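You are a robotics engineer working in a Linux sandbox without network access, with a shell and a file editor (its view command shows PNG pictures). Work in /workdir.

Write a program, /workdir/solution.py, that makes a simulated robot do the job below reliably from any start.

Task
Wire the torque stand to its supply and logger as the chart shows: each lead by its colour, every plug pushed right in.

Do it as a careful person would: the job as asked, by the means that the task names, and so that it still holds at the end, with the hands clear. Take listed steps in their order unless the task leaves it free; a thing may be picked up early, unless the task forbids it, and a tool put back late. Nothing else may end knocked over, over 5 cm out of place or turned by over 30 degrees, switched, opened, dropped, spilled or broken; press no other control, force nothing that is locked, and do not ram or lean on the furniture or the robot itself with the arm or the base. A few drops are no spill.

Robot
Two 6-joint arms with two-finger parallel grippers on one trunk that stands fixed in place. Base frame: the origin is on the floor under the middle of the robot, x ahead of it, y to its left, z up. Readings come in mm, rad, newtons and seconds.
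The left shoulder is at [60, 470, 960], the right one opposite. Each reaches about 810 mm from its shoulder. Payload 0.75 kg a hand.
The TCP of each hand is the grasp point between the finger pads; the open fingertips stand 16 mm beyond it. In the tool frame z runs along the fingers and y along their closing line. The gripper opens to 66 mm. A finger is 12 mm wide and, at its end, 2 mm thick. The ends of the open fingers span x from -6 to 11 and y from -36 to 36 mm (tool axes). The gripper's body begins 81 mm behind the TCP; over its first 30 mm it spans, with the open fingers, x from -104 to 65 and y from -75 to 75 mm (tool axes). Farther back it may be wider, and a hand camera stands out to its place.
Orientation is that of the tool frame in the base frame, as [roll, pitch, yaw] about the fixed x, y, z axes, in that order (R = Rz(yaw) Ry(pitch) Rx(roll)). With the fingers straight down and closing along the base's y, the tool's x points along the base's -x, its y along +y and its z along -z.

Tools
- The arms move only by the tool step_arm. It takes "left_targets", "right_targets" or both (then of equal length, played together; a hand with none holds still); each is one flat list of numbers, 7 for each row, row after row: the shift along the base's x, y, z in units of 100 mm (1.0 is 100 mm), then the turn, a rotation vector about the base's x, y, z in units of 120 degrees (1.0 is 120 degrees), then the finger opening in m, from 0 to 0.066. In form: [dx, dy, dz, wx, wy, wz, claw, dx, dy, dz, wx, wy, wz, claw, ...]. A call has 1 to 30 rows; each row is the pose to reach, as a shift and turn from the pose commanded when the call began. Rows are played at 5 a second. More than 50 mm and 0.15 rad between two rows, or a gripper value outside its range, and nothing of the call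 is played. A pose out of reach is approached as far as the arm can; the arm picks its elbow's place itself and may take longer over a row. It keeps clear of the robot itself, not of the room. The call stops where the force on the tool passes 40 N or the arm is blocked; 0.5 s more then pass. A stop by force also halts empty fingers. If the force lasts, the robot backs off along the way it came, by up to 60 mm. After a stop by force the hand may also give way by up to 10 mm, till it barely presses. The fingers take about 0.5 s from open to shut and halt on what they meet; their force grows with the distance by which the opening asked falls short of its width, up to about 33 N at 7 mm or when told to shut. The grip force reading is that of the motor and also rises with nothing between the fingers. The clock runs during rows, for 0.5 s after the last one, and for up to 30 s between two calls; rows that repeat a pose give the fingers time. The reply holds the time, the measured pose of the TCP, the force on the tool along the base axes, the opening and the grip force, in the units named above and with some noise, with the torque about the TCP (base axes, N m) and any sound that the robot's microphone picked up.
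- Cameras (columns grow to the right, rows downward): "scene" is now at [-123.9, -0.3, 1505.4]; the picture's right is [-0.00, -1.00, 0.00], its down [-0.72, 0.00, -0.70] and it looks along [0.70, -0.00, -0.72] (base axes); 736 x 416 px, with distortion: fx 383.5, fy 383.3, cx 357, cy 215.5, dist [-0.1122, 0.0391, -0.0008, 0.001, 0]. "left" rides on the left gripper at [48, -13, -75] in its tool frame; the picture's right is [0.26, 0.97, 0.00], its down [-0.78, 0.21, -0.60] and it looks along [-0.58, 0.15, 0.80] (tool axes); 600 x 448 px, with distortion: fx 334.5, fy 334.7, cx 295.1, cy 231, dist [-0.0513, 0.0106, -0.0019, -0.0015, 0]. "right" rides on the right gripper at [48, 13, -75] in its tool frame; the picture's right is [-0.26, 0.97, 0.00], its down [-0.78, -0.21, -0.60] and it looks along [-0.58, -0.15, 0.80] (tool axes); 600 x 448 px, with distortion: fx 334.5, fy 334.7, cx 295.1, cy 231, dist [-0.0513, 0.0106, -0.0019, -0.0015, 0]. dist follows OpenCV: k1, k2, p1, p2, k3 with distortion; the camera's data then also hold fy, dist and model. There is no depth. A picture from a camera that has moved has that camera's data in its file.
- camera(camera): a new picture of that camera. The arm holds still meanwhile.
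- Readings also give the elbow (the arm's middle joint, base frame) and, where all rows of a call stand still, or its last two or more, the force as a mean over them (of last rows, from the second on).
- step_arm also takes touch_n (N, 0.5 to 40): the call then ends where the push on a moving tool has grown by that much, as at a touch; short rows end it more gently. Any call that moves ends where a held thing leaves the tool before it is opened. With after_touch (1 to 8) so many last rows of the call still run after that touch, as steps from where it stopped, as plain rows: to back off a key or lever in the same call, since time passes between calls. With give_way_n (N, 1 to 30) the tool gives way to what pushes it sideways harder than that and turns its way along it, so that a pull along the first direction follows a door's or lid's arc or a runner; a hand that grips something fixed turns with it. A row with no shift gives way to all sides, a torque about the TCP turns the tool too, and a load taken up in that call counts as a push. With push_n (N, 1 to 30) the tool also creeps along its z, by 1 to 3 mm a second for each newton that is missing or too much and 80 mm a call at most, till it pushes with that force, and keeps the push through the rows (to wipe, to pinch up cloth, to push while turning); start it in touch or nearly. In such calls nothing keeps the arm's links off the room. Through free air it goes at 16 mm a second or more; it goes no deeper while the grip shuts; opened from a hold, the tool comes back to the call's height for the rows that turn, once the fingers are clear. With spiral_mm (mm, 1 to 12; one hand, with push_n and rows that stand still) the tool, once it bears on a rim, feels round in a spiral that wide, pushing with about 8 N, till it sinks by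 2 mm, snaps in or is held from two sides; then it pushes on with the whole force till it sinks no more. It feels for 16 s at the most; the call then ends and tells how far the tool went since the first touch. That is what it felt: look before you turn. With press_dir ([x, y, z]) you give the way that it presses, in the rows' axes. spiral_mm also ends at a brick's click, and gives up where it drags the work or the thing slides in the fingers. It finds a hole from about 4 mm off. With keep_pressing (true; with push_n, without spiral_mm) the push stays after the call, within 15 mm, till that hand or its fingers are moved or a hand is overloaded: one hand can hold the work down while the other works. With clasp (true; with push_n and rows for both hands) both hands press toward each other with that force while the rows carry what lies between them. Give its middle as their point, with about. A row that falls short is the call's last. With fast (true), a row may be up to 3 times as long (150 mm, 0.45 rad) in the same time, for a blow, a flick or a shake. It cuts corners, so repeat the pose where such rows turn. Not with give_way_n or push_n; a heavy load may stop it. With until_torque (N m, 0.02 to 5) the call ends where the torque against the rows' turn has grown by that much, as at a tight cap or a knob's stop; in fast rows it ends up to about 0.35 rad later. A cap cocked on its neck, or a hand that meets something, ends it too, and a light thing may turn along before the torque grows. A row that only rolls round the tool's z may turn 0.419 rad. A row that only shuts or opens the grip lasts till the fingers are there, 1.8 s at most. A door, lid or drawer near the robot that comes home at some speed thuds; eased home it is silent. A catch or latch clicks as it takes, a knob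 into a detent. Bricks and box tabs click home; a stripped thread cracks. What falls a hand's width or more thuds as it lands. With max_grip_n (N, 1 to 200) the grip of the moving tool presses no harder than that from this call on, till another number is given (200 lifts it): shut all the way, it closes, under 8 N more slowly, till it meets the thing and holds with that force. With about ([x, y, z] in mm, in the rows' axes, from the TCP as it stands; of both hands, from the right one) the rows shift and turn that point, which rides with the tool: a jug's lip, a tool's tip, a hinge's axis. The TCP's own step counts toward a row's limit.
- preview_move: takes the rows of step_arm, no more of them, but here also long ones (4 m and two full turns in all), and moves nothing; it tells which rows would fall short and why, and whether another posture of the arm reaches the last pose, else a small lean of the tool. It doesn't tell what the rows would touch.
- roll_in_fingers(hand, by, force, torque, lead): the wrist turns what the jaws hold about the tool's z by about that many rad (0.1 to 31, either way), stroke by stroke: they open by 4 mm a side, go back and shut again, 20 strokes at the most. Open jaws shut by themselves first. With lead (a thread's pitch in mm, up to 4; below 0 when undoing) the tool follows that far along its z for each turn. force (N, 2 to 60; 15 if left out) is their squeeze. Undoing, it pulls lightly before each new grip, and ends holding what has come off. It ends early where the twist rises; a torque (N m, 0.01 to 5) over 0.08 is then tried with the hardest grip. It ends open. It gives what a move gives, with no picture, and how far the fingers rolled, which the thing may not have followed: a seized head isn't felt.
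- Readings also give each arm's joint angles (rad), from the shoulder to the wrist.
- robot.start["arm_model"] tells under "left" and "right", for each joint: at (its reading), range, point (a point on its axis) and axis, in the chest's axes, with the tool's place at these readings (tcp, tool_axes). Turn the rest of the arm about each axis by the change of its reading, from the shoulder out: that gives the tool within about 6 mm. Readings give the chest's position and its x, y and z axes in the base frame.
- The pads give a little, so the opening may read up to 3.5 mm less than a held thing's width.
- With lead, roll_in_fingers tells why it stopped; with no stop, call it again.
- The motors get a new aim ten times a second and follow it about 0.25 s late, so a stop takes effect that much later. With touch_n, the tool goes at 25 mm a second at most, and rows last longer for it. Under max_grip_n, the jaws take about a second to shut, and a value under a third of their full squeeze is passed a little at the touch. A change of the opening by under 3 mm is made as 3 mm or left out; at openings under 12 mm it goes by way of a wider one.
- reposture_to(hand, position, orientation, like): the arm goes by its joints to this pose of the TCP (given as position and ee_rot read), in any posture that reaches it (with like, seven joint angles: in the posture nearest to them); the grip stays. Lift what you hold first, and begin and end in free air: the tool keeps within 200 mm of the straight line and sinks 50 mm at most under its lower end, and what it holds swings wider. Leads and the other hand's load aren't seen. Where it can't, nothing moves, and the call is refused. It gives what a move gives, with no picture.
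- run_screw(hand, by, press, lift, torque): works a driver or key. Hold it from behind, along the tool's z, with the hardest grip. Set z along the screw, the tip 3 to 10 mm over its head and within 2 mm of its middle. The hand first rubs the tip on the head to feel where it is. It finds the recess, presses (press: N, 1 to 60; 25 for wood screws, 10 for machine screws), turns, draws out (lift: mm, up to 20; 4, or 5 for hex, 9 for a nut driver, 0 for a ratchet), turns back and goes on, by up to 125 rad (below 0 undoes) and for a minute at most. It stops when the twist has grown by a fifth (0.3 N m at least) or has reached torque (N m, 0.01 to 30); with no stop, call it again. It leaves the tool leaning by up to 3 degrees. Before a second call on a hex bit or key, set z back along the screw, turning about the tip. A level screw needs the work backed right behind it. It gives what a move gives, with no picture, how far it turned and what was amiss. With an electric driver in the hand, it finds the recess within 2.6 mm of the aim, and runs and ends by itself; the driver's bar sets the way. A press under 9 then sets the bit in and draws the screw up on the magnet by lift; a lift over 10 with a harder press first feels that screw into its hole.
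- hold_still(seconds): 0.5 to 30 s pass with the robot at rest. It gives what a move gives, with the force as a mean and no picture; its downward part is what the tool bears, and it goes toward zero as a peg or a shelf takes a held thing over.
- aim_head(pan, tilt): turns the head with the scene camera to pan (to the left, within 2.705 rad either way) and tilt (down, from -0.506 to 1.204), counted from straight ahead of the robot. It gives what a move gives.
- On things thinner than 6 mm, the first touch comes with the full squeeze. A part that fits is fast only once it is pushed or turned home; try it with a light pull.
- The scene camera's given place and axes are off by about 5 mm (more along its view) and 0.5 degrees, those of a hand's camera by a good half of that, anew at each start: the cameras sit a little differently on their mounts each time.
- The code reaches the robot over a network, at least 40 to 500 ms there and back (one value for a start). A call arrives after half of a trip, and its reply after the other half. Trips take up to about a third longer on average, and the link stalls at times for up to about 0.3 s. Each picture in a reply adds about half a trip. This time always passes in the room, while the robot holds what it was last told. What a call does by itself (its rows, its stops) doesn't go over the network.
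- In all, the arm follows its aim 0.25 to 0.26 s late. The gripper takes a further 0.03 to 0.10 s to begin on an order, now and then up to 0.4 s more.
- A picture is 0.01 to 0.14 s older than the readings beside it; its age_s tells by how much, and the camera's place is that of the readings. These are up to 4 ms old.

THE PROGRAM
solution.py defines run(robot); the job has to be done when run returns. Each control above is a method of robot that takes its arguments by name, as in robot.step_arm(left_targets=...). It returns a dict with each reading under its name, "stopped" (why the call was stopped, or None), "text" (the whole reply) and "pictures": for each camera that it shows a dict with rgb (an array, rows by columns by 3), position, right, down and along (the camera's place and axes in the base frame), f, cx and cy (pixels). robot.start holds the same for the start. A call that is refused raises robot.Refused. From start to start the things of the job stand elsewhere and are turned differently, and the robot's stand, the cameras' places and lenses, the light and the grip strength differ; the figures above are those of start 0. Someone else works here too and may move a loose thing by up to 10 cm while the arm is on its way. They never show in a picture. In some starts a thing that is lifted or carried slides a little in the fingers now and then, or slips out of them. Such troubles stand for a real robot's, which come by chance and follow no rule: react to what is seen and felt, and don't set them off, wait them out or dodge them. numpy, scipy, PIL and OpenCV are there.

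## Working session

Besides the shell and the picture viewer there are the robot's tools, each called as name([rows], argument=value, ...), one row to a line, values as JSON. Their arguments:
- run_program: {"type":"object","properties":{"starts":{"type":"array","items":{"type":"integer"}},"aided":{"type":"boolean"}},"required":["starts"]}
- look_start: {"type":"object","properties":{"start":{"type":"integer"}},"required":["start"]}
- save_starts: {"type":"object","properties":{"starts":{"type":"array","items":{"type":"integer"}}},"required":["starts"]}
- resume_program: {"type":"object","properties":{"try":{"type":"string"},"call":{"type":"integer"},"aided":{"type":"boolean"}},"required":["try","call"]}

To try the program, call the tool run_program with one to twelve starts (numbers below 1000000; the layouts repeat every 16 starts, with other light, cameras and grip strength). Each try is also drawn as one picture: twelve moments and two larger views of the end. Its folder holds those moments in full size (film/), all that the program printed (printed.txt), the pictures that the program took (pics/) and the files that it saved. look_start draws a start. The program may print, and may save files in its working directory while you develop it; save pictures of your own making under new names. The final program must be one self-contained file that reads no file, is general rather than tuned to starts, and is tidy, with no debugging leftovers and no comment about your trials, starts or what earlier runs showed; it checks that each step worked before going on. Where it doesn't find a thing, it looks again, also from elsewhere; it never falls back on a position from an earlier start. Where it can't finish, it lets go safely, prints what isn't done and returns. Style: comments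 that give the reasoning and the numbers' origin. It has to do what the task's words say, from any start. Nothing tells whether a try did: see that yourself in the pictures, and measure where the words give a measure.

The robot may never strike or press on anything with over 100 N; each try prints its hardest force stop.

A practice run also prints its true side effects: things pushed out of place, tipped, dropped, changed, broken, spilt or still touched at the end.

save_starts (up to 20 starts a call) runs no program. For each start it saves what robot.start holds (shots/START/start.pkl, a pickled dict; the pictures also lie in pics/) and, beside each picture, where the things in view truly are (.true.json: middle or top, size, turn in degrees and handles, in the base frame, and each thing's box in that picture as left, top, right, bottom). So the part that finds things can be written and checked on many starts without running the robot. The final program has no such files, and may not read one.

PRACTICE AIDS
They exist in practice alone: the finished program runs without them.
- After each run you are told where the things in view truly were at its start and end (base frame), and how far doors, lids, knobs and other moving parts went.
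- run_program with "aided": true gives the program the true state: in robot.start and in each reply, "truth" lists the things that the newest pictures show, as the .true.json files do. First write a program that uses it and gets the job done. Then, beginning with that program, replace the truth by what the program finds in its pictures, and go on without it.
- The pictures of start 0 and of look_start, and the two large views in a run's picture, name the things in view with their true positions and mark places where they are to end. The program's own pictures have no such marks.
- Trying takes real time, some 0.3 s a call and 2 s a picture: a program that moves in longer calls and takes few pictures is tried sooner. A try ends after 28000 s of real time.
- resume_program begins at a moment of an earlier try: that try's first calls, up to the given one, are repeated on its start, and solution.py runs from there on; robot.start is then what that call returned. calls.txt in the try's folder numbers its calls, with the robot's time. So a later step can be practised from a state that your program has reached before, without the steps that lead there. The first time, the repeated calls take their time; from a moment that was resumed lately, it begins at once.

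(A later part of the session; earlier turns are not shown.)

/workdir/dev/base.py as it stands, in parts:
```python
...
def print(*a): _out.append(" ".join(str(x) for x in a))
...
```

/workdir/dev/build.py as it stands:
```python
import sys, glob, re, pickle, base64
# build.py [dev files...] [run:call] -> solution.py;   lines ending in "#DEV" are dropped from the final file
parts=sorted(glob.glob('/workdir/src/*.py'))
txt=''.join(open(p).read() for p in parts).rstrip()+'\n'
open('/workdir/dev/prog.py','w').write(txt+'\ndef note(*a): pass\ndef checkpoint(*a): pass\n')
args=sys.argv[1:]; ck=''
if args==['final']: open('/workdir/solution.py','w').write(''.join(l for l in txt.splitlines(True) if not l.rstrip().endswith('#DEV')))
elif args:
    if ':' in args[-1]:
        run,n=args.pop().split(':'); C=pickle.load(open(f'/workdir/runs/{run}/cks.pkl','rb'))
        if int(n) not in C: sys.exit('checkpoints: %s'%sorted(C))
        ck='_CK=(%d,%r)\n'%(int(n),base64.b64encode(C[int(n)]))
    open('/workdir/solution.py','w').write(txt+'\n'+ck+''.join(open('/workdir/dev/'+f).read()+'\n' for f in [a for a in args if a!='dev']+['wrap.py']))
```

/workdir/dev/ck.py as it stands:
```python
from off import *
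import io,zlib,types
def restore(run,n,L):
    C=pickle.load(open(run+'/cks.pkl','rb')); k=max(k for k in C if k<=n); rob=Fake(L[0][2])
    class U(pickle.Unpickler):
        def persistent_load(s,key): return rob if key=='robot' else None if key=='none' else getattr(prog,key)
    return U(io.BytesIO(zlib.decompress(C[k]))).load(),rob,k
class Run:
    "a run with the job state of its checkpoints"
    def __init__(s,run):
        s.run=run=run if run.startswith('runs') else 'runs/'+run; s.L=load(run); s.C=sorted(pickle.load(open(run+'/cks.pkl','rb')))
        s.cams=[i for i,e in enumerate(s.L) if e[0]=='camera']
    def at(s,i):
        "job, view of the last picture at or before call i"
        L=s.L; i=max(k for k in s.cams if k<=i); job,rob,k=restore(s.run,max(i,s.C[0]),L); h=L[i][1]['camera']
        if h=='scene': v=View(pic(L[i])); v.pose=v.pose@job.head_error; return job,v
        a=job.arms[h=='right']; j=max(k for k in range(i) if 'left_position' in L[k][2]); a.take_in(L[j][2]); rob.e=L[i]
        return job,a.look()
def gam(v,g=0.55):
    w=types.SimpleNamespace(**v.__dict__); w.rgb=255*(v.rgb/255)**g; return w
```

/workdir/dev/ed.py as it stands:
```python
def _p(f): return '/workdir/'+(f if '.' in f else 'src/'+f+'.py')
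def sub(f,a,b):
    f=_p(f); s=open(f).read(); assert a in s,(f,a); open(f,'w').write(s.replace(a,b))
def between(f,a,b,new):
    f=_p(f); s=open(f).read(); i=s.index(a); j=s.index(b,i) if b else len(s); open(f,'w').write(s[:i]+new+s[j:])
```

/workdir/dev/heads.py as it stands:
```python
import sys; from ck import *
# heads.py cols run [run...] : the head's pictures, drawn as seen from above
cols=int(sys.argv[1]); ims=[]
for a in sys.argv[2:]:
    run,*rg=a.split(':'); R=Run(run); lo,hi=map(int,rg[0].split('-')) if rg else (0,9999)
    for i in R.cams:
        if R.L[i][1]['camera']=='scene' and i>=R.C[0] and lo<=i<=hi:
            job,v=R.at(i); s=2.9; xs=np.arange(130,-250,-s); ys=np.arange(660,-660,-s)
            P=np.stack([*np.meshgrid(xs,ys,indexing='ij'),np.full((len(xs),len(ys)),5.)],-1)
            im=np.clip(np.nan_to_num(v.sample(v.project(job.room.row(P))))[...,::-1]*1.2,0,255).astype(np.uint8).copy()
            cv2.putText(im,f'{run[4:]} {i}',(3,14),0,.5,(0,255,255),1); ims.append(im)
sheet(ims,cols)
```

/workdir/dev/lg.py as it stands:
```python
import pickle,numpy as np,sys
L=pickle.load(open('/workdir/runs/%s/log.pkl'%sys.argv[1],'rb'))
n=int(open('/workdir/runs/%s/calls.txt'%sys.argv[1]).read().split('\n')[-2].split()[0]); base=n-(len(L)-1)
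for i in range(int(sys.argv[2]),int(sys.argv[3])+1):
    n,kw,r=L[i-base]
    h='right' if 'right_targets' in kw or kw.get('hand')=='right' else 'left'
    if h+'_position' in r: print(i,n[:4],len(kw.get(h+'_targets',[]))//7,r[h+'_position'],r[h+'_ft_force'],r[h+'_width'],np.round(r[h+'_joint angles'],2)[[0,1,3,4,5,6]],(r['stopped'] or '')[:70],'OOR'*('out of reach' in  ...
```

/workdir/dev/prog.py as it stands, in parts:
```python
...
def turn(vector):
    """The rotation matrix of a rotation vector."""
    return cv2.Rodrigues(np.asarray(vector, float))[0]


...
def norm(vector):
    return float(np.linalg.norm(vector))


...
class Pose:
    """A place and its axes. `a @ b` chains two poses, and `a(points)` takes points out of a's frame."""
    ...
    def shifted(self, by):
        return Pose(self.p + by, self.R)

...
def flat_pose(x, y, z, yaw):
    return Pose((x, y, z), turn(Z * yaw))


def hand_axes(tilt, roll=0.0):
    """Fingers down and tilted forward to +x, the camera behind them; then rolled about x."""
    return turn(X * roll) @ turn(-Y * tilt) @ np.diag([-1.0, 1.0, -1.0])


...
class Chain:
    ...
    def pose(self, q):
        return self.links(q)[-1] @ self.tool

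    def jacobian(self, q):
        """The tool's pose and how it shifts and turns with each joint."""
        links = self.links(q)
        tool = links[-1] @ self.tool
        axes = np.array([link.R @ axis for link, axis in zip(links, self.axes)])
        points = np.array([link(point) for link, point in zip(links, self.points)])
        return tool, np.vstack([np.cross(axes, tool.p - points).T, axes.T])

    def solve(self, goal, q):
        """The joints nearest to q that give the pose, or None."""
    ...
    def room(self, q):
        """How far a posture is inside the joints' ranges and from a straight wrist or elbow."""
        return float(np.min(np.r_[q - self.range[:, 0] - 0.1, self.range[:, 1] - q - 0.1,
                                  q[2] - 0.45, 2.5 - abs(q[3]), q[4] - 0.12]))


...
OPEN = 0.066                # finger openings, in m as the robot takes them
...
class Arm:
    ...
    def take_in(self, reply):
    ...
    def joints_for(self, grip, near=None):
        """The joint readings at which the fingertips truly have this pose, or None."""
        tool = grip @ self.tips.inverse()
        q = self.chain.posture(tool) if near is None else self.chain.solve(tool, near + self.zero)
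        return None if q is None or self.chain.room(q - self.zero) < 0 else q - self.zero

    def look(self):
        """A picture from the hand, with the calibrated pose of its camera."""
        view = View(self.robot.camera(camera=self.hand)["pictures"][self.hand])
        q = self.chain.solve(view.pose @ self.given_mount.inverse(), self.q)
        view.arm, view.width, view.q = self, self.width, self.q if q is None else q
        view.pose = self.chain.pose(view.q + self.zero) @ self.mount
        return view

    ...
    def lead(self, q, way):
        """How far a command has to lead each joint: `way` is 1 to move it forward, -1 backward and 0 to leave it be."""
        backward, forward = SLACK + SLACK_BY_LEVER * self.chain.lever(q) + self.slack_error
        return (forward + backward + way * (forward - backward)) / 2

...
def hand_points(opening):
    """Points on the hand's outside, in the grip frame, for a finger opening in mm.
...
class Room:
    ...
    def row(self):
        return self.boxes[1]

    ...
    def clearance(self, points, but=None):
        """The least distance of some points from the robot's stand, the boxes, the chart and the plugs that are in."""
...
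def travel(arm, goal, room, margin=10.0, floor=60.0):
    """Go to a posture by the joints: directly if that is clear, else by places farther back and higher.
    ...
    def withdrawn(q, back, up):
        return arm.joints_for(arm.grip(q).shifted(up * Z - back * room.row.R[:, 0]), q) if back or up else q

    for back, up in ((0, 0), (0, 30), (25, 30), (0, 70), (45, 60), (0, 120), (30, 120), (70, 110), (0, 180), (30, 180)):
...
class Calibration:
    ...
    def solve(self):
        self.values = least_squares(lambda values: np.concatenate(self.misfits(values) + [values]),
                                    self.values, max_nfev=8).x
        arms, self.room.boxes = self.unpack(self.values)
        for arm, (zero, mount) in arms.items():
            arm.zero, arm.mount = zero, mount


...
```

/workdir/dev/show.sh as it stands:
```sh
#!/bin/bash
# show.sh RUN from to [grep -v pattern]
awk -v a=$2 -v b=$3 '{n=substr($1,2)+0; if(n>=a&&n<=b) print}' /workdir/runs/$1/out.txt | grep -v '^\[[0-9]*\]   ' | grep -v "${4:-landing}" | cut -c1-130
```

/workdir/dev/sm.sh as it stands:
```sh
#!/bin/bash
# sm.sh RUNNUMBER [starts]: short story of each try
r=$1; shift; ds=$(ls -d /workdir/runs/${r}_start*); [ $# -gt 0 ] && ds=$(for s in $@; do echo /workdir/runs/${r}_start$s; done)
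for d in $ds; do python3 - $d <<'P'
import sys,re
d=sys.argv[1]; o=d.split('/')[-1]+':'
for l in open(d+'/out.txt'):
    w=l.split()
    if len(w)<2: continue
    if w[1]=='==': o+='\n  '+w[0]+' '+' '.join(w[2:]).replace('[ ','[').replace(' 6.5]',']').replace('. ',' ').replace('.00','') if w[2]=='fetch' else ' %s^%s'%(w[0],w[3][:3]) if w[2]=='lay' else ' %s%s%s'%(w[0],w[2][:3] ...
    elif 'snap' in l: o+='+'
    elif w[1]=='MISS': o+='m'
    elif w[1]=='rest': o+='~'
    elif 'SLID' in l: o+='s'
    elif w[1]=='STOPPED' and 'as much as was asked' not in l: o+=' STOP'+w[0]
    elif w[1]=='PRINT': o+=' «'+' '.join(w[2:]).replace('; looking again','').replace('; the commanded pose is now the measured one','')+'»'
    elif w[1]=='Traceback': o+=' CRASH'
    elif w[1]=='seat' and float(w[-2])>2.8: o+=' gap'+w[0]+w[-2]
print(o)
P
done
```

```bash
cd /workdir; cat > /tmp/e.py <<'E'
from ed import *
sub('45_clear','''        return arm.joints_for(arm.grip(q).shifted(up * Z - back * room.row.R[:, 0]), q) if back or up else q
''','''        return arm.joints_beside(q, up * Z - back * room.row.R[:, 0]) if back or up else q
''')
sub('30_arm','''    def look(self):
''','''    def joints_beside(self, q, shift):
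        """A posture with the fingertips shifted, or None. A wrist that can't keep the hand's axes keeps its own angles."""
        goal = self.grip(q).shifted(shift)
        if (parallel := self.joints_for(goal, q)) is not None:
            return parallel
        for _ in range(6):
            q = q + np.r_[np.linalg.solve(self.chain.jacobian(q + self.zero)[1][:3, :3], goal.p - self.grip(q).p), 0, 0, 0]
        return q if norm(goal.p - self.grip(q).p) < 1 and self.chain.room(q) > -0.05 else None

    def look(self):
''')
E
cd dev; PYTHONPATH=$PYTHONPATH:. python3 /tmp/e.py; cd ..; python3 dev/build.py; cat > dev/c1.py <<'E'
from ck import *
import glob
for run in ['030_start48','030_start52','030_start54','030_start56','030_start61','030_start62','028_start2','028_start5','028_start15','028_start11']:
    R=Run(run); job,v=R.at(R.C[0]+3); room=job.room
    for arm in job.arms:
        aims = list(product(((1 - arm.side, 25), (1 - arm.side, -25), (1, 55), (1, 15)),(0.0, -0.45, -0.9, 0.45), (0.8, 0.55, 0.3), (0.0, -0.4, 0.4)))
        n=bad=0; worst=99; arm.load=None; arm.claw=OPEN
        def mv(path):
            global worst
            P=[arm.q]+path
            for a,b in zip(P,P[1:]):
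                for t in np.linspace(0,1,4): worst=min(worst,room.clearance(arm.grip(a+t*(b-a))(hand_points(66))))
        arm.move=mv
        for distance,margin in ((125,50),(60,20),(95,20)):
          for (box, spot), yaw, tilt, roll in aims[::3]:
            aim = room.boxes[box] @ flat_pose(0, spot * arm.side, 40 + margin / 2, yaw * arm.side)
            grip = aim @ Pose((-distance, 0, 0), hand_axes(tilt, roll * arm.side))
            if room.clearance(grip(hand_points(66))) > margin:
                q = arm.joints_for(grip)
                if q is not None and arm.chain.room(q) > 0.1:
                    n+=1; arm.q=q
                    try: travel(arm,arm.parking,room)
                    except Trouble: bad+=1; print(q)
        print(run,arm.hand,n,bad,worst)
E
time PYTHONPATH=$PYTHONPATH:dev python3 dev/c1.py
```

```text
030_start48 left 105 0 20.661083132212354
030_start48 right 84 0 20.50795104785061
030_start52 left 95 0 20.863441193102233
030_start52 right 80 0 20.693093777668935
030_start54 left 94 0 20.971619470212715
030_start54 right 92 0 21.241105473306533
030_start56 left 92 0 21.241004575410752
030_start56 right 92 0 21.24095368406702
030_start61 left 86 0 21.241386785898374
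030_start61 right 104 0 20.929991061773762
030_start62 left 88 0 20.964191213666595
030_start62 right 87 0 20.95839783688575
028_start2 left 104 0 20.82184003259823
028_start2 right 73 0 20.947828523264263
028_start5 left 85 0 21.241458978672238
028_start5 right 104 0 20.930056420395147
028_start15 left 91 0 20.961156664929717
028_start15 right 94 0 20.96110237075078
028_start11 left 65 0 21.075042875707993
028_start11 right 68 0 21.07319748500032
real	1m39.561s
user	1m39.301s
sys	0m0.146s
```

```bash
cd /workdir; dev/sm.sh 030; dev/show.sh 030_start52 560 700 'landing\|step\|press\|marks'
```

```text
030_start48: [65]^red [80]^whi [95]^blu [110]^yel [125]blaL+ [167]blaL~ [187]blaR+ [232]bluL+ [275]bluL+ [319]yelR+ [364]yelR+ [407]redL+ [448]redL~ [474]redL+ [516]whiR+ [561]whiR+ «all five leads are wired»
030_start52: [66]^red [81]^whi [96]^blu [111]^yel [126]blaL+ [166]blaL~ [187]blaL~ [210]blaR STOP[219] «the right arm was stopped: stopped in row 5 (right hand): the held thing left the tool» [226]blaR «a cord came up with the black plug» [246]blaR+ [289]bluL+ [331]bluL+ [373]yelR+ [416]yelR+ [456]redL+ [499]redL «no red plug where one was seen»
  [507] fetch red left [-19 346 2.] 11.66 [-104 346.09 2 ] [523]redL+ [564]whiR+ [603]whiR «a cord came up with the white plug» [623]whiR «no white plug where one was seen»
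  [631] fetch white left [-111 -46 2.] 87.94 [-153.58 -119.57 2 ] «the fingers missed the white cord or caught more than it»
  [644] fetch white right [-137 -56 2.] 108.17 [-137.09 -141 2 ]
  [659] fetch white right [-103 -60 2.] 78.80 [-145.58 -133.57 2 ] «the fingers missed the white cord or caught more than it» [672]whiR STOP[680] «a cord came up with the white plug» «no hold on the white cord»
030_start54: [66]^red [81]^whi [96]^blu [111]^yel [127]blaL+ [169]blaL~ [189]blaR+ [232]bluL+ [276]bluL+ [322]yelR+ [363]yelR+ [405]redL+ [447]redL~ [468]redL+ [509]whiR+ [551]whiR «a cord came up with the white plug» [569]whiR «a cord came up with the white plug» [588]whiR «a cord came up with the white plug»
  [607] fetch white right [-109 -224 2.] 55.46 [-151.01 -150.1 2 ] [623]whiR+ «all five leads are wired»
030_start56: [62]^red [77]^whi [92]^blu [107]^yel [122]blaR+ [162]blaL gap[202]4.36+ [221]bluL+ [264]bluL+ [305]yelR+ [347]yelR+ [387]redL+ [430]redL~ [455]redL+ [496]whiR+ [537]whiR~ [560]whiR+ «all five leads are wired»
030_start57: «no clear way for the left arm» «not wired: SUPPLY OUT 1, SUPPLY OUT 2, SUPPLY MON, STAND MOTOR, STAND BRAKE, STAND TORQUE, STAND SPEED, LOGGER CH 1, LOGGER CH 2, LOGGER CH 3»
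030_start61: [65]^red [80]^whi [95]^blu [110]^yel [125]blaL «a cord came up with the black plug» [145]blaR+ [192]blaL+ [231]bluL+ [275]bluL+ [316]yelR STOP[327] «the right arm was stopped: stopped in row 5 (right hand): the held thing left the tool» «the yellow plug is not in STAND SPEED» [338]yelR+ [379]yelR+ [422]redLmmmmmmmmmm «the red plug doesn't go into STAND MOTOR; laying it down again»~ [542]redLs~ [562]redLs+ [606]redL~ [627]redL+ [670]whiR+ [715]whiR «the right hand can't get at the white plug»
  [721] fetch white right [-41 -338 2.] 53.74 [-114.2 -294.8 2 ] [737]whiR+ «all five leads are wired»
030_start62: [60]^red [75]^whi [90]^blu [105]^yel [120]blaL+ [162]blaL~ [182]blaRs+ [221]bluLs+ [263]bluL+ [303]yelR+ [348]yelR+ [389]redLs+ [431]redL~ [452]redL+ [495]whiR+ [535]whiRs~ [558]whiR STOP[569] «the right arm was stopped: stopped in row 4 (right hand): the held thing left the tool» «the white plug is not in LOGGER CH 3» [580]whiR+ «all five leads are wired»
[560] seat SUPPLY OUT 1 0.04 0.94
[564] == white right STAND TORQUE [ -45.  -480.     6.5] 144.00
[566] hover [-3.08  0.32  0.  ] -2.82 (0.38, 0.0, 0.0, False)
[568] near [ 0.11  0.24 -0.5 ] 0.98 z 6.27 offset 0
[571] down [ 0.4  -0.45 -0.4 ] [-4.2   0.43  2.08]
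[572] shut 11.90
[574] load [-0.13 -0.22 -0.2 ] [ 0.12  0.28 -0.02] 0.90  11.90
[574] covering []
[577] load [0.11 0.14 0.08] [0.28 0.15 0.36] 0.80  11.90
[579] load [-0.03 -0.02 -0.04] [ 0.07  0.02 -0.06] 0.74  11.90
[584] RANGE -0.24
[594] TEXT heard: snap
[599] seat STAND TORQUE 0.22 0.33
[603] == white right LOGGER CH 3 [ -59.  -272.     6.5] -42.00
[605] hover [ 1.77 -0.12  0.  ] 1.67 (0.48, -0.15, 0.4, False)
[607] hover [0.13 0.19 0.  ] 0.25 (0.58, 0.0, 0.4, False)
[609] near [-0.72  0.34 -0.04] 0.99 z 6.90 offset 0
[612] down [1.55 1.23 1.09] [1.   1.63 2.18]
[613] shut 12.20
[615] load [-0.86 -0.57 -1.24] [-0.    0.05  1.14] 0.68  12.20
[615] covering ['yellow']
[619] PRINT a cord came up with the white plug; looking again
[623] == white right LOGGER CH 3 [ -57.84 -273.56    6.5 ] -40.08
[625] hover [5.04 6.32 0.  ] 9.88 (0.58, 0.0, 0.4, False)
[627] PRINT no white plug where one was seen; looking again
[631] == fetch white left [-111.  -46.    2.] 87.94 [-153.58 -119.57    2.  ]
[637] cord 1.00 [ 0.95 -1.07  1.85] [-2.67  5.21  5.08] moved [ 0.56 -2.04  0.  ] [-0.    0.    2.85] z [ 0.04 -0.14 -0.99]
[637] PRINT the fingers missed the white cord or caught more than it; looking again
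[644] == fetch white right [-137.  -56.    2.] 108.17 [-137.09 -141.      2.  ]
[650] cord 1.70 [ 0.71  0.01 -0.9 ] [0.65 0.79 2.58] moved [-0.21  1.14  0.  ] [ 0.   0.  -0.8] z [ 0.  0. -1.]
[652] STOPPED stopped in row 13 (right hand): the force on the tool changed by as much as was asked; the commanded pose now lies o
[659] == fetch white right [-103.  -60.    2.] 78.80 [-145.58 -133.57    2.  ]
[665] cord 0.00 [ 0.46  0.26 -1.1 ] [-1.06 -3.43  5.64] moved [-12.5   -2.63   0.  ] [ 0.    0.   -0.17] z [ 0.  0. -1.]
[665] PRINT the fingers missed the white cord or caught more than it; looking again
[672] == white right LOGGER CH 3 [ -51.26 -273.88    6.5 ] -30.20
[674] hover [-2.33 -2.98  0.  ] -0.17 (0.58, -0.3, 0.4, False)
[676] near [-2.53  2.05 -2.47] 0.34 z 4.73 offset 0
[679] down [ 0.56  0.58 -0.53] [1.19 0.97 1.67]
[680] STOPPED stopped in row 2 (right hand): the held thing left the tool; the commanded pose is now the measured one
[682] shut 12.90
[684] load [0.19 0.44 0.28] [0.08 0.17 1.83] 0.32  12.90
[684] covering ['yellow']
[688] PRINT a cord came up with the white plug; looking again
[692] PRINT no hold on the white cord; looking again
[692] real 2416.84 cpu 108.05
```

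```bash
cd /workdir; PYTHONPATH=$PYTHONPATH:dev python3 dev/heads.py 2 030_start52:440-700 030_start54:500-630; cp tmp/a.png tmp/b.png; python3 dev/v.py 030_start52 0.7 3 60,40,480,380 605 609 615 625 627 684 030_start54 553 561 600
```

```text
(no output)
```

View /workdir/tmp/b.png

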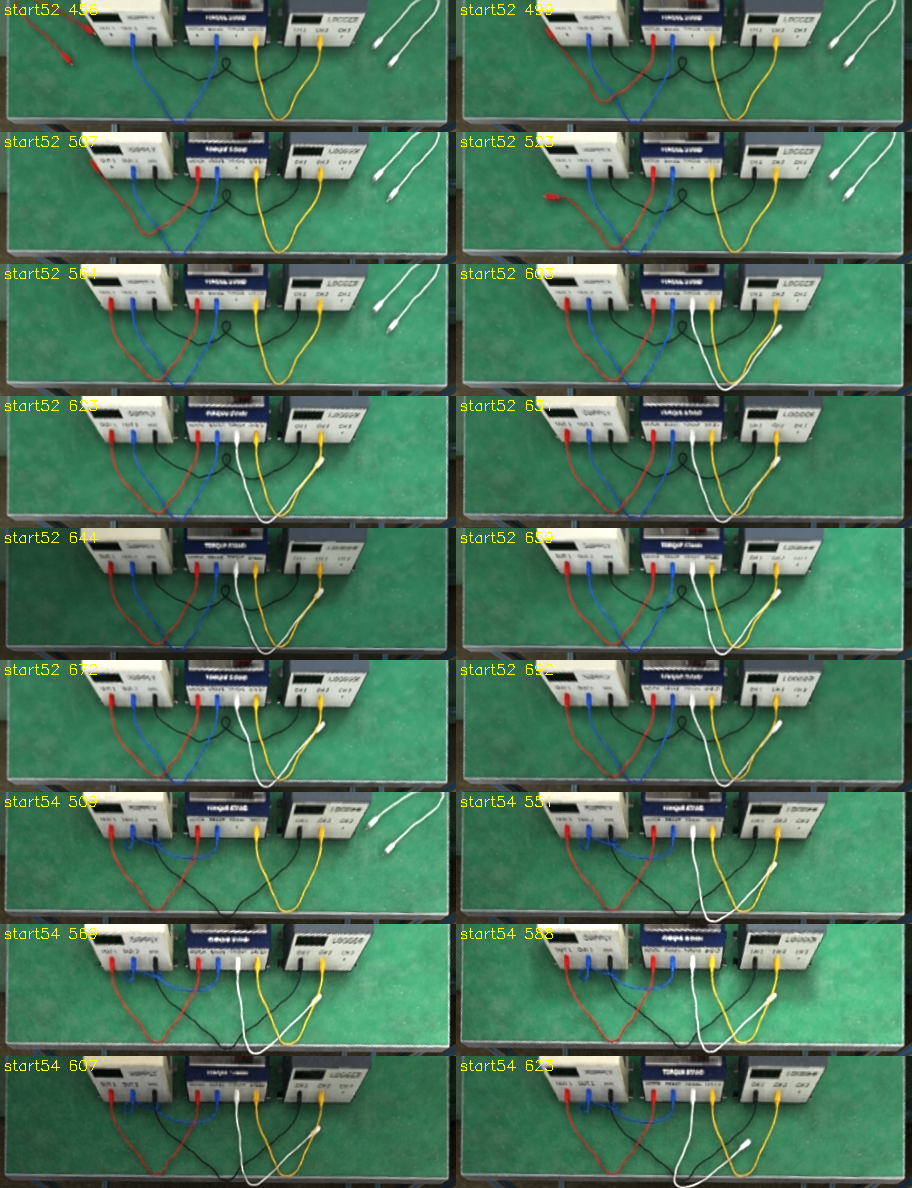

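View /workdir/tmp/a.png

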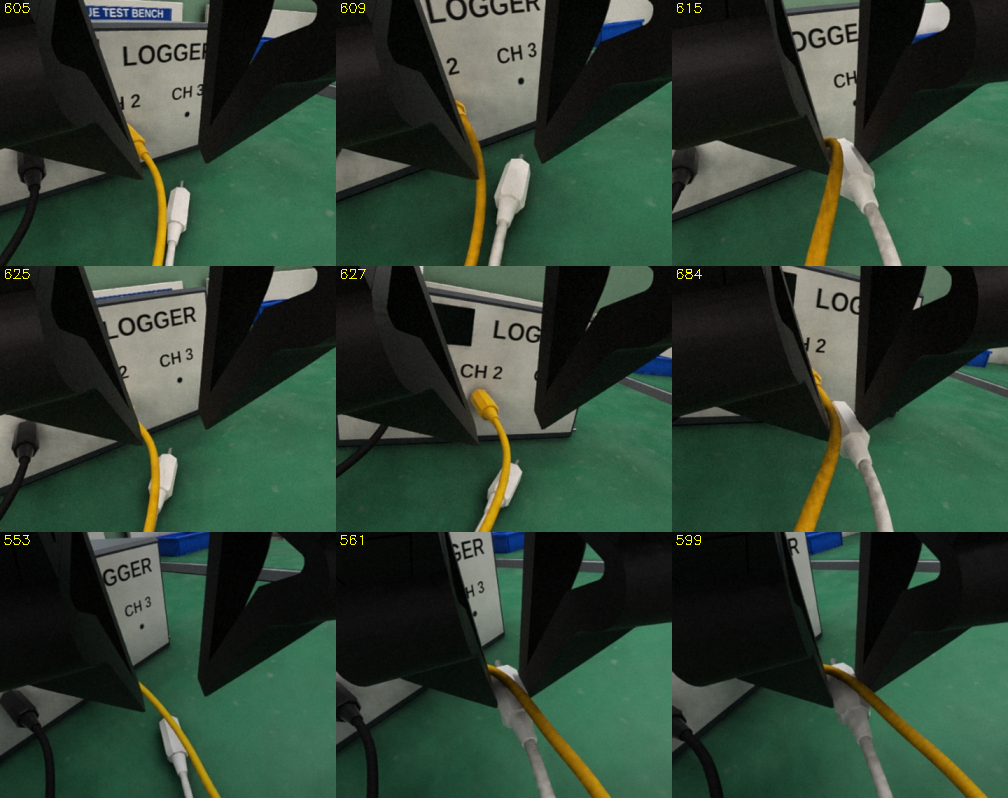

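```bash
cd /workdir; dev/show.sh 030_start52 166 250 'landing\|step\|press\|marks'; dev/show.sh 030_start61 125 145 'step\|press\|marks'; python3 dev/v.py 030_start52 0.7 3 60,40,480,380 212 216 228 238 030_start61 127 131 137 433 437
```

```text
[166] == black left LOGGER CH 1 [-127.   184.     6.5] 96.00
[168] hover [4.01 1.18 0.  ] 10.65 (0.38, 0.0, 0.0, False)
[170] near [-0.04 -0.14 -0.1 ] 0.64 z 6.42 offset 18
[174] down [ 0.2  -0.2   1.21] [ 1.34 -0.39  1.62]
[175] shut 11.90
[177] load [ 0.01 -0.26 -0.02] [ 0.02 -0.03 -0.12] 0.43  11.90
[177] covering []
[177] rest at [-118.5    86.26    6.5 ] 60.06 0.00
[187] == black left LOGGER CH 1 [-123.    84.     6.5] 162.00
[189] hover [-2.61  1.37  0.  ] 2.15 (0.38, 0.0, 0.0, False)
[191] near [ 0.04 -0.3  -0.08] 0.64 z 6.44 offset 18
[195] down [0.7  0.33 0.19] [-5.2  5.   1.6]
[196] shut 11.90
[198] load [ 0.03 -0.3  -0.02] [-0.07  0.04 -0.36] 0.31  11.90
[198] covering []
[198] rest at [-125.    63.     6.5] 90.06 0.00
[210] == black right LOGGER CH 1 [-147.    12.     6.5] -24.00
[212] hover [ 3.94 -0.13  0.  ] -1.27 (0.38, 0.15, 0.0, False)
[214] near [-0.52 -1.23  0.05] 0.22 z 6.56 offset 0
[217] down [-0.37  0.42 -0.45] [-3.14 -7.87  1.84]
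[218] shut 12.60
[219] STOPPED stopped in row 5 (right hand): the held thing left the tool; the commanded pose is now the measured one
[219] PRINT the right arm was stopped: stopped in row 5 (right hand): the held thing left the tool; the commanded pose is now the 
[226] == black right LOGGER CH 1 [-189.    -2.     6.5] -54.00
[228] hover [5.46 0.94 0.  ] 0.31 (0.38, 0.0, 0.0, True)
[230] near [-0.44 -0.01  0.21] 0.61 z 6.72 offset 6
[234] down [ 0.39 -0.04  2.03] [ 4.37  7.32 -2.72]
[235] shut 12.60
[237] load [ 0.05 -0.1  -0.07] [-0.28  0.13 -0.77] 0.39  12.60
[237] covering ['white']
[241] PRINT a cord came up with the black plug; looking again
[246] == black right LOGGER CH 1 [-185.09   -5.91    6.5 ] -53.69
[248] hover [ 1.82 -0.21  0.  ] -0.04 (0.3, 0.0, 0.4, False)
[250] near [-0.34  0.02 -0.22] 0.64 z 6.28 offset 0
[125] == black left SUPPLY MON [-175.   154.     6.5] 114.00
[128] hover [-0.21  0.75  0.  ] 0.53 (0.38, 0.15, 0.0, False)
[128] landing [0.02 0.03 0.01 0.07 0.   0.11 0.   0.17 0.   0.23 0.  ]
[130] near [-0.12  0.25  0.27] 0.61 z 6.77 offset 0
[133] down [ 0.31 -0.22  0.35] [-5.23  5.86  2.  ]
[134] shut 12.10
[136] load [-0.24  0.06 -0.28] [-0.27  0.06  0.01] 0.32  12.00
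[136] covering ['white']
[137] STOPPED stopped in row 17 (left hand): the force on the tool changed by as much as was asked; the commanded pose now lies on
[140] PRINT a cord came up with the black plug; looking again
[145] == black right LOGGER CH 1 [-141.   170.     6.5] 114.00
```

View /workdir/tmp/a.png

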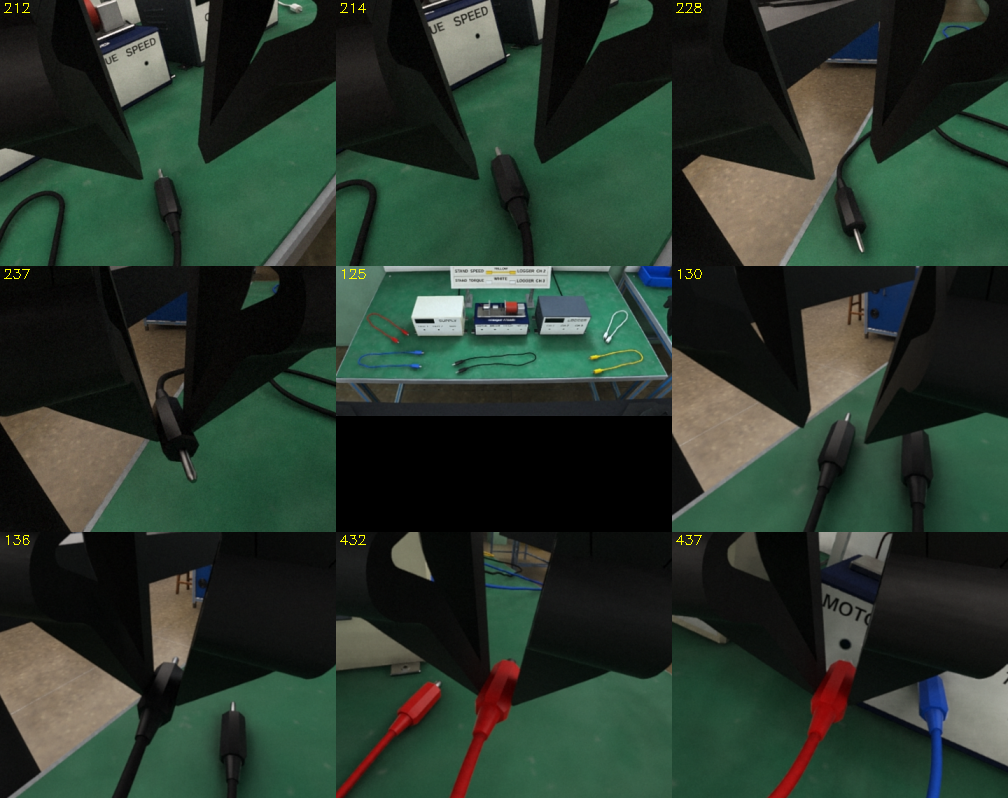

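```bash
cd /workdir; dev/show.sh 030_start61 422 545 'landing\|step\|press'; dev/show.sh 030_start61 562 606 'landing\|step'
```

```text
[422] == red left STAND MOTOR [-23.  452.    6.5] -126.00
[424] hover [ 5.2  -0.79  0.  ] 2.98 (0.38, 0.0, 0.0, False)
[426] near [-0.12  0.12 -0.45] 0.98 z 6.41 offset 0
[429] down [0.54 1.19 0.77] [1.97 0.03 1.47]
[430] shut 11.80
[432] slid? 0.79 0.92
[432] load [ 0.34 -0.37 -1.07] [2.64 2.39 0.52] 0.92  11.80
[432] covering []
[435] load [-0.17  0.03 -0.23] [-0.09  0.09 -0.33] 0.94  11.80
[437] load [-0.02 -0.06 -0.04] [-0.21 -0.   -0.11] 0.97  11.80
[437] marks [0.21 0.42] [0.1 0.5] [0.2  0.43]
[442] RANGE -0.49
[449] MISS [0. 0.] [ 2.27 -1.71]
[456] MISS [0. 0.] [ 2.64 -2.88]
[463] MISS [0. 0.] [ 3.65 -3.79]
[470] MISS [0. 0.] [ 2.22 -2.56]
[479] MISS [0. 0.] [ 1.64 -0.3 ]
[482] load [-0.04  0.13 -0.  ] [-0.46 -0.13  0.43] 0.95  11.80
[484] load [-0.06  0.04 -0.01] [-0.38 -0.17  0.02] 0.95  11.80
[484] marks [0.32 0.2 ] [0.27 0.24] [0.19 0.2 ] [0.27 0.14]
[489] RANGE -0.08
[498] MISS [0. 0.] [ 2.31 -1.48]
[505] MISS [0. 0.] [ 2.3  -1.92]
[514] MISS [0. 0.] [ 1.54 -1.44]
[523] MISS [0. 0.] [ 1.65 -1.59]
[530] MISS [0. 0.] [ 4.01 -3.64]
[532] PRINT the red plug doesn't go into STAND MOTOR; laying it down again
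[532] rest at [-62.  100.    6.5] 0.55 0.00
[542] == red left STAND MOTOR [-73.  104.    6.5] -30.00
[544] hover [ 2.09 -2.63  0.  ] 2.28 (0.38, 0.0, 0.0, False)
[562] == red left STAND MOTOR [-79.  152.    6.5] -42.00
[564] hover [ 4.89 -2.44  0.  ] 5.67 (0.38, 0.0, 0.0, False)
[566] near [-1.53  1.29 -0.84] 0.92 z 8.58 offset 0
[569] down [-0.01  0.78 -0.75] [-3.87  4.7   1.65]
[570] shut 11.80
[572] slid? 0.36 0.94
[572] load [-2.04  0.02 -2.37] [ 0.31 15.14  1.13] 0.94 SLID 11.80
[572] covering []
[574] load [-0.06 -0.02 -0.2 ] [ 0.17  0.35 -0.29] 0.96  11.80
[576] load [-0.06  0.01 -0.06] [ 0.83 -0.15 -0.06] 0.93  11.80
[576] marks [0.37 0.2 ] [0.33 0.25]
[581] press 7 [ 1.07 -6.1  -1.06] [-11.84   3.91   1.66] 11.80
[581] RANGE 0.87
[588] press 7 [ 1.64  0.51 -0.3 ] [-8.2   2.72  0.72] 11.80
[589] press 7 [ 1.73  0.48 -0.31] [-10.34   4.34   1.54] 11.80
[590] press 11 [ 2.77 -0.05 -0.39] [-10.98  -0.34  -0.14] 11.80
[591] press 14 [ 3.6   0.17 -0.55] [-13.3   -0.95  -0.22] 11.80
[592] press 17 [ 4.19  0.12 -0.65] [-16.34   0.47  -0.58] 11.80
[593] press 20 [ 5.59  0.32 -0.86] [-19.62  -0.86  -0.9 ] 11.80
[594] press 23 [ 6.42  0.08 -0.79] [-20.13  -2.45  -0.56] 11.80
[595] press 26 [ 6.62  0.11 -0.79] [-21.29  -0.39  -0.54] 11.80
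[596] press 29 [ 8.1   0.41 -0.91] [-23.02   0.73  -2.77] 11.80 [ 0.6   4.27 -0.55]
[597] TEXT heard: snap
[597] press 32 [10.2   1.3  -0.64] [-29.6   -0.16  -0.56] 11.90 [ 0.2  -0.02  4.43]
[598] press 26 [11.35 -0.37 -1.4 ] [-26.54   1.56  10.77] 11.80
[602] seat STAND MOTOR 0.97 0.95
[606] == red left SUPPLY OUT 1 [ 19.  388.    6.5] 42.00
```

```bash
cd /workdir; dev/show.sh 030_start61 437 480 'landing'; python3 dev/lg.py 030_start61 436 457; dev/show.sh 030_start52 210 220;  python3 dev/lg.py 030_start52 213 222
```

```text
[437] load [-0.02 -0.06 -0.04] [-0.21 -0.   -0.11] 0.97  11.80
[437] marks [0.21 0.42] [0.1 0.5] [0.2  0.43]
[438] step -13 [-13.78  -5.61   0.6 ] [-5.46  5.63  0.97]
[439] step -8.50 [-9.39 -6.    0.21] [-5.39  5.37  0.73]
[440] step -4 [-4.36 -5.18  0.32] [-5.43  5.7   0.66]
[441] step 1.20 [-0.41 -5.21 -1.01] [-7.59  6.45  1.59]
[442] press 7 [-0.29 -4.87 -1.06] [-12.96   3.99   0.78] 11.80
[442] RANGE -0.49
[445] step -13 [-13.44   2.12  -0.32] [ 5.67 -6.68 -2.88]
[446] step -8.50 [-8.04  1.92 -0.5 ] [-5.16  5.2   0.92]
[447] step -4 [-4.46  1.42 -1.54] [-5.09  5.77  0.95]
[448] step 1.20 [ 0.19  2.17 -1.56] [-6.67  5.9   1.38]
[449] press 7 [ 0.44  2.27 -1.71] [-11.05   3.75   1.12] 11.80
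[449] MISS [0. 0.] [ 2.27 -1.71]
[452] step -13 [-13.61   1.19  -1.16] [-4.59  4.58  1.32]
[453] step -8.50 [-9.75  1.88 -1.11] [-5.27  5.67  1.16]
[454] step -4 [-4.79  1.97 -2.27] [-5.54  6.02  1.17]
[455] step 1.20 [-0.12  2.44 -2.88] [-6.13  5.92  1.3 ]
[456] press 7 [ 0.07  2.64 -2.88] [-6.75 -0.91  0.22] 11.80
[456] MISS [0. 0.] [ 2.64 -2.88]
[459] step -13 [-14.91   3.06  -2.39] [-4.98  5.08  1.12]
[460] step -8.50 [-9.8   2.89 -1.6 ] [-5.34  5.47  0.71]
[461] step -4 [-4.95  3.74 -2.62] [-5.54  5.26  0.95]
[462] step 1.20 [ 0.3   3.23 -3.72] [-6.08  5.78  1.32]
[463] press 7 [ 0.37  3.65 -3.79] [-11.39   2.99   0.87] 11.80
[463] MISS [0. 0.] [ 3.65 -3.79]
[466] step -13 [-13.03   3.15  -3.01] [-3.98  4.56  1.72]
[467] step -8.50 [-7.52  3.54 -3.1 ] [-5.54  5.59  1.06]
[468] step -4 [-3.74  3.41 -3.5 ] [-5.22  5.57  1.28]
[469] step 1.20 [ 0.2   2.32 -2.55] [-7.77  6.38  1.76]
[470] press 7 [ 0.4   2.22 -2.56] [-10.91   2.42   1.11] 11.80
[470] MISS [0. 0.] [ 2.22 -2.56]
[473] step -13 [-11.43   0.03  -0.2 ] [-4.73  5.05  0.83]
[474] step -8.50 [-8.2   1.95 -0.57] [-5.29  5.49  1.06]
[475] step -4 [-3.22  1.74 -0.73] [-5.46  5.45  0.91]
[476] step 1.20 [ 0.34  1.87 -0.49] [-6.37  5.45  1.53]
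[477] press 7 [ 0.83  1.64 -0.3 ] [-9.1   0.19  0.7 ] 11.80
[478] press 11 [ 0.97  1.82 -0.54] [-13.26   0.31   1.13] 11.80
[479] press 14 [ 0.96  1.91 -0.58] [-17.46   1.73   0.94] 11.80
[479] MISS [0. 0.] [ 1.64 -0.3 ]
436 step 4 [479.3, 29.8, 798.2] [-5.2, 6.2, 0.7] 11.8 [ 0.86  0.81  1.29 -0.28  0.59  1.16]  
438 step 3 [484.9, 30.5, 798.0] [-4.8, 6.4, 0.9] 11.8 [ 0.85  0.82  1.27 -0.26  0.6   1.14]  
439 step 3 [489.3, 30.0, 797.7] [-5.0, 6.3, 1.3] 11.8 [ 0.84  0.83  1.25 -0.26  0.61  1.12]  
440 step 3 [494.4, 30.9, 797.9] [-6.0, 5.9, 0.6] 11.8 [ 0.84  0.84  1.23 -0.25  0.61  1.11]  
441 step 3 [498.4, 30.8, 796.7] [-8.8, 6.7, 1.2] 11.8 [ 0.83  0.85  1.21 -0.23  0.62  1.09]  
442 step 3 [498.5, 31.0, 796.7] [-14.2, 4.9, -0.8] 11.8 [ 0.83  0.85  1.2  -0.23  0.63  1.09]  
443 step 3 [498.0, 32.0, 796.4] [-0.3, 0.2, 0.0] 11.8 [ 0.83  0.85  1.2  -0.24  0.64  1.09]  
444 step 3 [481.1, 33.3, 796.8] [6.1, -5.8, -3.2] 11.8 [ 0.86  0.81  1.28 -0.29  0.61  1.16]  
445 step 3 [484.8, 38.2, 797.5] [5.2, -6.0, -3.5] 11.8 [ 0.84  0.8   1.3  -0.26  0.59  1.13]  
446 step 3 [490.3, 37.9, 797.5] [-5.9, 4.9, 0.3] 11.8 [ 0.83  0.81  1.28 -0.25  0.6   1.11]  
447 step 3 [493.9, 37.4, 796.5] [-5.3, 5.3, 0.3] 11.8 [ 0.83  0.83  1.26 -0.24  0.6   1.1 ]  
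448 step 3 [498.6, 38.1, 796.6] [-6.9, 5.8, 1.1] 11.8 [ 0.82  0.84  1.24 -0.23  0.61  1.09]  
449 step 3 [498.8, 38.2, 796.4] [-10.2, 2.2, 0.5] 11.8 [ 0.82  0.84  1.23 -0.23  0.62  1.08]  
450 step 3 [498.5, 38.2, 796.5] [2.8, -3.6, -1.5] 11.8 [ 0.82  0.84  1.23 -0.24  0.62  1.09]  
451 step 3 [481.0, 38.8, 796.5] [5.8, -6.2, -2.7] 11.8 [ 0.85  0.8   1.31 -0.29  0.59  1.16]  
452 step 3 [484.7, 37.3, 796.7] [-5.3, 4.7, 1.9] 11.8 [ 0.84  0.8   1.3  -0.26  0.58  1.13]  
453 step 3 [488.6, 37.9, 796.9] [-6.0, 6.9, 0.7] 11.8 [ 0.83  0.81  1.28 -0.25  0.6   1.11]  
454 step 3 [493.6, 38.0, 795.8] [-5.2, 5.1, 1.3] 11.8 [ 0.83  0.82  1.26 -0.24  0.6   1.1 ]  
455 step 3 [498.3, 38.4, 795.3] [-7.0, 6.4, 1.7] 11.8 [ 0.82  0.84  1.24 -0.23  0.61  1.08]  
456 step 3 [498.5, 38.6, 795.3] [-6.8, -0.9, 0.3] 11.8 [ 0.82  0.84  1.24 -0.23  0.61  1.08]  
457 step 3 [498.3, 38.3, 795.5] [3.2, -4.0, 0.4] 11.8 [ 0.82  0.84  1.24 -0.24  0.61  1.1 ]  
[210] == black right LOGGER CH 1 [-147.    12.     6.5] -24.00
[212] hover [ 3.94 -0.13  0.  ] -1.27 (0.38, 0.15, 0.0, False)
[214] near [-0.52 -1.23  0.05] 0.22 z 6.56 offset 0
[217] down [-0.37  0.42 -0.45] [-3.14 -7.87  1.84]
[218] shut 12.60
[219] STOPPED stopped in row 5 (right hand): the held thing left the tool; the commanded pose is now the measured one
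[219] PRINT the right arm was stopped: stopped in row 5 (right hand): the held thing left the tool; the commanded pose is now the 
213 step 5 [317.8, 60.6, 782.2] [-3.0, -8.8, 1.7] 26.9 [ 1.25  1.    0.93 -0.43  1.14  1.92]  
215 step 5 [319.0, 62.5, 782.6] [-1.4, -6.0, 1.9] 20.7 [ 1.25  1.    0.93 -0.44  1.13  1.92]  
216 step 10 [326.3, 57.6, 761.0] [-3.0, -8.3, 1.6] 20.7 [ 1.23  1.04  0.94 -0.44  1.1   1.9 ]  
217 step 3 [326.9, 59.4, 760.7] [-2.3, -6.7, 2.0] 20.7 [ 1.23  1.04  0.92 -0.44  1.1   1.9 ]  
218 step 5 [327.3, 60.4, 760.6] [-2.7, -8.4, 1.5] 12.6 [ 1.23  1.04  0.92 -0.44  1.1   1.9 ]  
219 step 5 [309.5, 62.2, 803.0] [0.0, -2.6, -0.5] 0.0 [ 1.26  0.95  0.96 -0.43  1.16  1.9 ] stopped in row 5 (right hand): the held thing left the tool; the comma 
220 step 3 [309.5, 62.2, 803.0] [-0.9, -1.1, -0.4] 0.0 [ 1.26  0.95  0.96 -0.43  1.16  1.9 ]  
221 step 5 [309.4, 62.2, 802.9] [-0.6, -2.0, 0.3] 26.9 [ 1.26  0.95  0.96 -0.43  1.16  1.9 ]  
222 step 4 [295.2, 61.3, 831.5] [2.3, 9.4, -2.4] 26.9 [ 1.29  0.9   0.96 -0.42  1.22  1.9 ]  
```

```bash
cd /workdir; cat > dev/c2.py <<'E'
from ck import *
R=Run(sys.argv[1]); a,b=int(sys.argv[2]),int(sys.argv[3]); h=sys.argv[4]; job,v=R.at(a); arm=job.arms[h=='right']; L=R.L
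np.set_printoptions(precision=1)
print('slack err',arm.slack_error*1000)
k=max(i for i in range(a) if L[i][0]=='reposture_to' and L[i][1]['hand']==h)
cmd=arm.chain.pose(arm.parking); last=None
for i in range(k+1,b+1):
    n,kw,r=L[i]
    if h+'_targets' not in kw: continue
    t=np.array(kw[h+'_targets']).reshape(-1,7)[-1]; cmd=Pose(cmd.p+t[:3]*100,turn(t[3:6]*np.radians(120))@cmd.R); q0=arm.q; arm.take_in(r)
    if r['stopped'] or 'out of reach' in r['text']: cmd=arm.chain.pose(arm.q+arm.lead(arm.q,0)); print(i,r['stopped'])
    qc=arm.chain.solve(cmd,arm.q)
    if i>=a: print(i,'moved',(arm.q-q0)*1000,'cmd-q',(qc-arm.q)*1000)
arm.slack_error*=0
print(arm.lead(arm.q,-1)*1000,arm.lead(arm.q,1)*1000)
E
PYTHONPATH=$PYTHONPATH:dev python3 dev/c2.py 030_start61 423 476 left
```

```text
slack err [[ 1.5 -0.1 -4.5  0.9  2.9  0.5]
 [-0.5  1.2 -2.8 -0.9  3.4 -2.7]]
423 moved [    8.   1243.8  -618.9   363.3  -390.6 -2307.5] cmd-q [  4.7  -5.4 -11.2  -2.6  -9.4  -0.9]
425 moved [  21.9   23.7  107.3   37.3 -143.1   11.2] cmd-q [  9.6  -4.8   2.9  -3.7 -11.2  11. ]
427 moved [ 0.8  1.2  5.1  1.1 -4.5 -0.1] cmd-q [ 8.8 -5.9 -2.2 -4.8 -6.8 11. ]
428 moved [ 16.3  29.2  17.7  11.2 -51.9  -4. ] cmd-q [  8.4  -5.8   7.5  -2.  -14.    8.4]
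429 moved [ 0.3  4.8  1.5  2.  -6.4 -1. ] cmd-q [  8.2  -6.1   5.6  -4.3 -11.3   8. ]
430 moved [ 0.   0.5 -0.5 -0.   0.1  0. ] cmd-q [  8.2  -6.6   6.2  -4.3 -11.4   8. ]
431 moved [-30.9 -62.9 -52.5 -19.2 122.8  14.9] cmd-q [  0.3 -45.4 -15.8  -7.9  -2.1   3.9]
433 moved [ 748.5 -156.4   98.5 -535.8 -438.4 2707.9] cmd-q [  1.7   2.8 -24.8  -0.2   3.    1.7]
434 moved [ 182.7  216.8 -156.9 -187.3 -235.8  868.5] cmd-q [-11.5  -0.7 -20.6  24.7  -4.9 -33.8]
436 moved [ -36.5   66.  -132.9   52.5   56.6  -85.2] cmd-q [ -8.5  -0.  -22.8  22.6   5.5 -28.1]
438 moved [ -9.   10.5 -20.1  10.5   7.2 -18.1] cmd-q [ -7.    0.8 -27.5  20.2  12.9 -24.7]
439 moved [ -5.6  12.5 -24.8   9.5  13.4 -13.1] cmd-q [ -8.5  -1.5 -23.2  20.1   8.1 -26.8]
440 moved [ -9.    7.8 -16.   11.8   3.9 -19.6] cmd-q [ -7.3   0.9 -28.2  18.8  12.4 -23.5]
441 moved [ -5.9  12.6 -21.6  10.2   9.9 -13. ] cmd-q [ -9.4   1.  -30.3  20.2  13.4 -28.8]
442 moved [ 0.1  2.4 -6.5  0.9  9.9 -2.3] cmd-q [-27.6  -7.7 -20.4   5.9  -3.5 -22.1]
443 moved [ 1.  -0.3  0.3 -6.1  6.5  5.9] cmd-q [ -2.2 -26.  -10.6   8.7  -3.5 -10.6]
444 moved [ 26.2 -40.3  80.2 -49.5 -30.8  68.9] cmd-q [  0.1 -43.8 -12.1  19.9   1.  -19.9]
445 moved [-16.1  -9.5  17.6  25.3 -21.9 -38.3] cmd-q [ -7.2 -46.6  -8.3  22.5  -3.2 -21.3]
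446 moved [ -8.9  11.6 -23.   16.7   7.1 -12.9] cmd-q [ -5.   -0.4 -24.3  15.5   9.1 -22.9]
447 moved [ -4.5  10.9 -17.9   5.8   5.9  -9.7] cmd-q [ -6.7  -1.5 -25.7  19.6  11.  -27.3]
448 moved [ -7.8   9.7 -20.7  11.6  11.6 -18.1] cmd-q [ -6.7   0.2 -27.9  17.4   9.3 -25.2]
449 moved [ 0.5  1.7 -3.1 -3.2  4.  -2.2] cmd-q [-26.1  -6.5 -24.3   8.7  -0.5 -19.9]
450 moved [ 1.9  0.4 -1.5 -7.1  4.3  9.7] cmd-q [ -3.2 -26.   -9.4  11.   -1.1 -14.5]
451 moved [ 27.6 -38.2  77.  -49.6 -28.6  68.9] cmd-q [ -0.6 -45.4  -9.4  18.2  -1.3 -17.6]
452 moved [ -8.9   5.4  -9.3  28.7 -11.8 -30.9] cmd-q [ -7.4   0.6 -29.9  22.4   4.4 -26.4]
453 moved [ -6.6   8.6 -19.8  12.2  14.5 -19.3] cmd-q [ -7.6   1.7 -29.   18.6   9.9 -21.4]
454 moved [ -7.2  12.7 -21.1   8.4   6.6 -14.5] cmd-q [ -7.2  -0.7 -27.2  18.6  11.1 -21. ]
455 moved [ -7.2  11.6 -22.2  10.2  11.5 -15.6] cmd-q [ -7.6  -1.  -27.9  17.7   9.2 -21.4]
456 moved [-0.5 -0.   0.1  0.4 -0.1 -0.8] cmd-q [-25.6  -6.6 -26.    4.9   3.  -16.5]
457 moved [  2.7  -0.    0.1 -11.5   0.6  17.1] cmd-q [ -4.3 -25.1 -11.   15.5   3.5 -22. ]
458 moved [ 27.  -38.3  83.6 -52.1 -37.8  74.3] cmd-q [ -0.4 -44.7 -17.1  20.7   9.5 -23.2]
459 moved [ -8.1   2.7 -11.6  29.2   3.3 -39.1] cmd-q [ -8.3   4.4 -39.   25.7  19.  -28.6]
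460 moved [ -6.6   9.7 -22.1   7.5  10.4 -13.3] cmd-q [ -8.4   4.8 -35.7  26.6  16.8 -29.6]
461 moved [ -8.2  11.2 -19.6  10.7   8.4 -15.8] cmd-q [ -7.1   4.6 -35.4  24.2  16.  -27.8]
462 moved [ -7.2  15.2 -27.1  11.6  10.9 -19. ] cmd-q [ -7.2   1.3 -31.2  22.   14.4 -24.9]
463 moved [-1.   0.5 -2.2  4.   4.4 -6.4] cmd-q [-25.4  -4.  -29.    6.3   4.4 -15.7]
464 moved [  2.5   0.7  -2.1 -11.1   5.5  14.9] cmd-q [ -4.4 -24.6  -8.8  15.1  -1.1 -19.8]
465 moved [ 27.6 -44.8  83.1 -48.8 -27.7  66.6] cmd-q [ -0.6 -38.9 -15.2  17.3  -1.3 -14.9]
466 moved [ -7.9  13.4 -18.7  20.3  -8.  -16.5] cmd-q [ -8.    1.1 -30.2  31.5   3.  -39.1]
467 moved [ -9.5  12.2 -26.5  18.6  15.2 -30.3] cmd-q [ -5.1  -1.9 -22.5  21.4   7.9 -23.1]
468 moved [ -5.2  10.5 -20.8   8.9  11.5 -12.8] cmd-q [ -5.7  -4.  -21.1  20.8   3.2 -24.4]
469 moved [ -5.4   7.4 -17.4  10.6   3.7 -13. ] cmd-q [ -7.4  -1.6 -26.6  19.6   6.8 -27.4]
470 moved [-0.1  0.7 -1.4  0.3  0.6 -0.5] cmd-q [-26.3  -7.2 -24.7   7.3   0.3 -23.8]
471 moved [  3.    0.8  -1.7 -13.    1.8  14.4] cmd-q [ -4.5 -26.1  -9.2  17.    1.6 -19.2]
472 moved [ 28.  -38.1  73.5 -49.8 -24.2  69. ] cmd-q [ -0.5 -46.1  -4.7  17.2  -4.3 -16. ]
473 moved [-12.4   8.1 -18.6  40.8  -6.  -49.7] cmd-q [ -5.4  -3.3 -17.3  15.2   1.1 -16.2]
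474 moved [ -5.5   6.4 -13.7   3.7  13.2  -7.4] cmd-q [ -6.3  -0.8 -22.1  19.9   4.4 -23. ]
475 moved [ -6.6  11.7 -22.9   8.2   9.1  -9.4] cmd-q [ -6.2  -2.9 -18.9  20.    1.9 -27.7]
476 moved [ -5.8   6.8 -14.7   9.1   5.9 -16.3] cmd-q [ -7.7   1.1 -26.7  20.3   3.9 -27.4]
[ -2.6 -50.3 -12.4  -2.5  -3.2  -2. ] [ 2.6 -5.9  2.   1.5  2.8  3. ]
```

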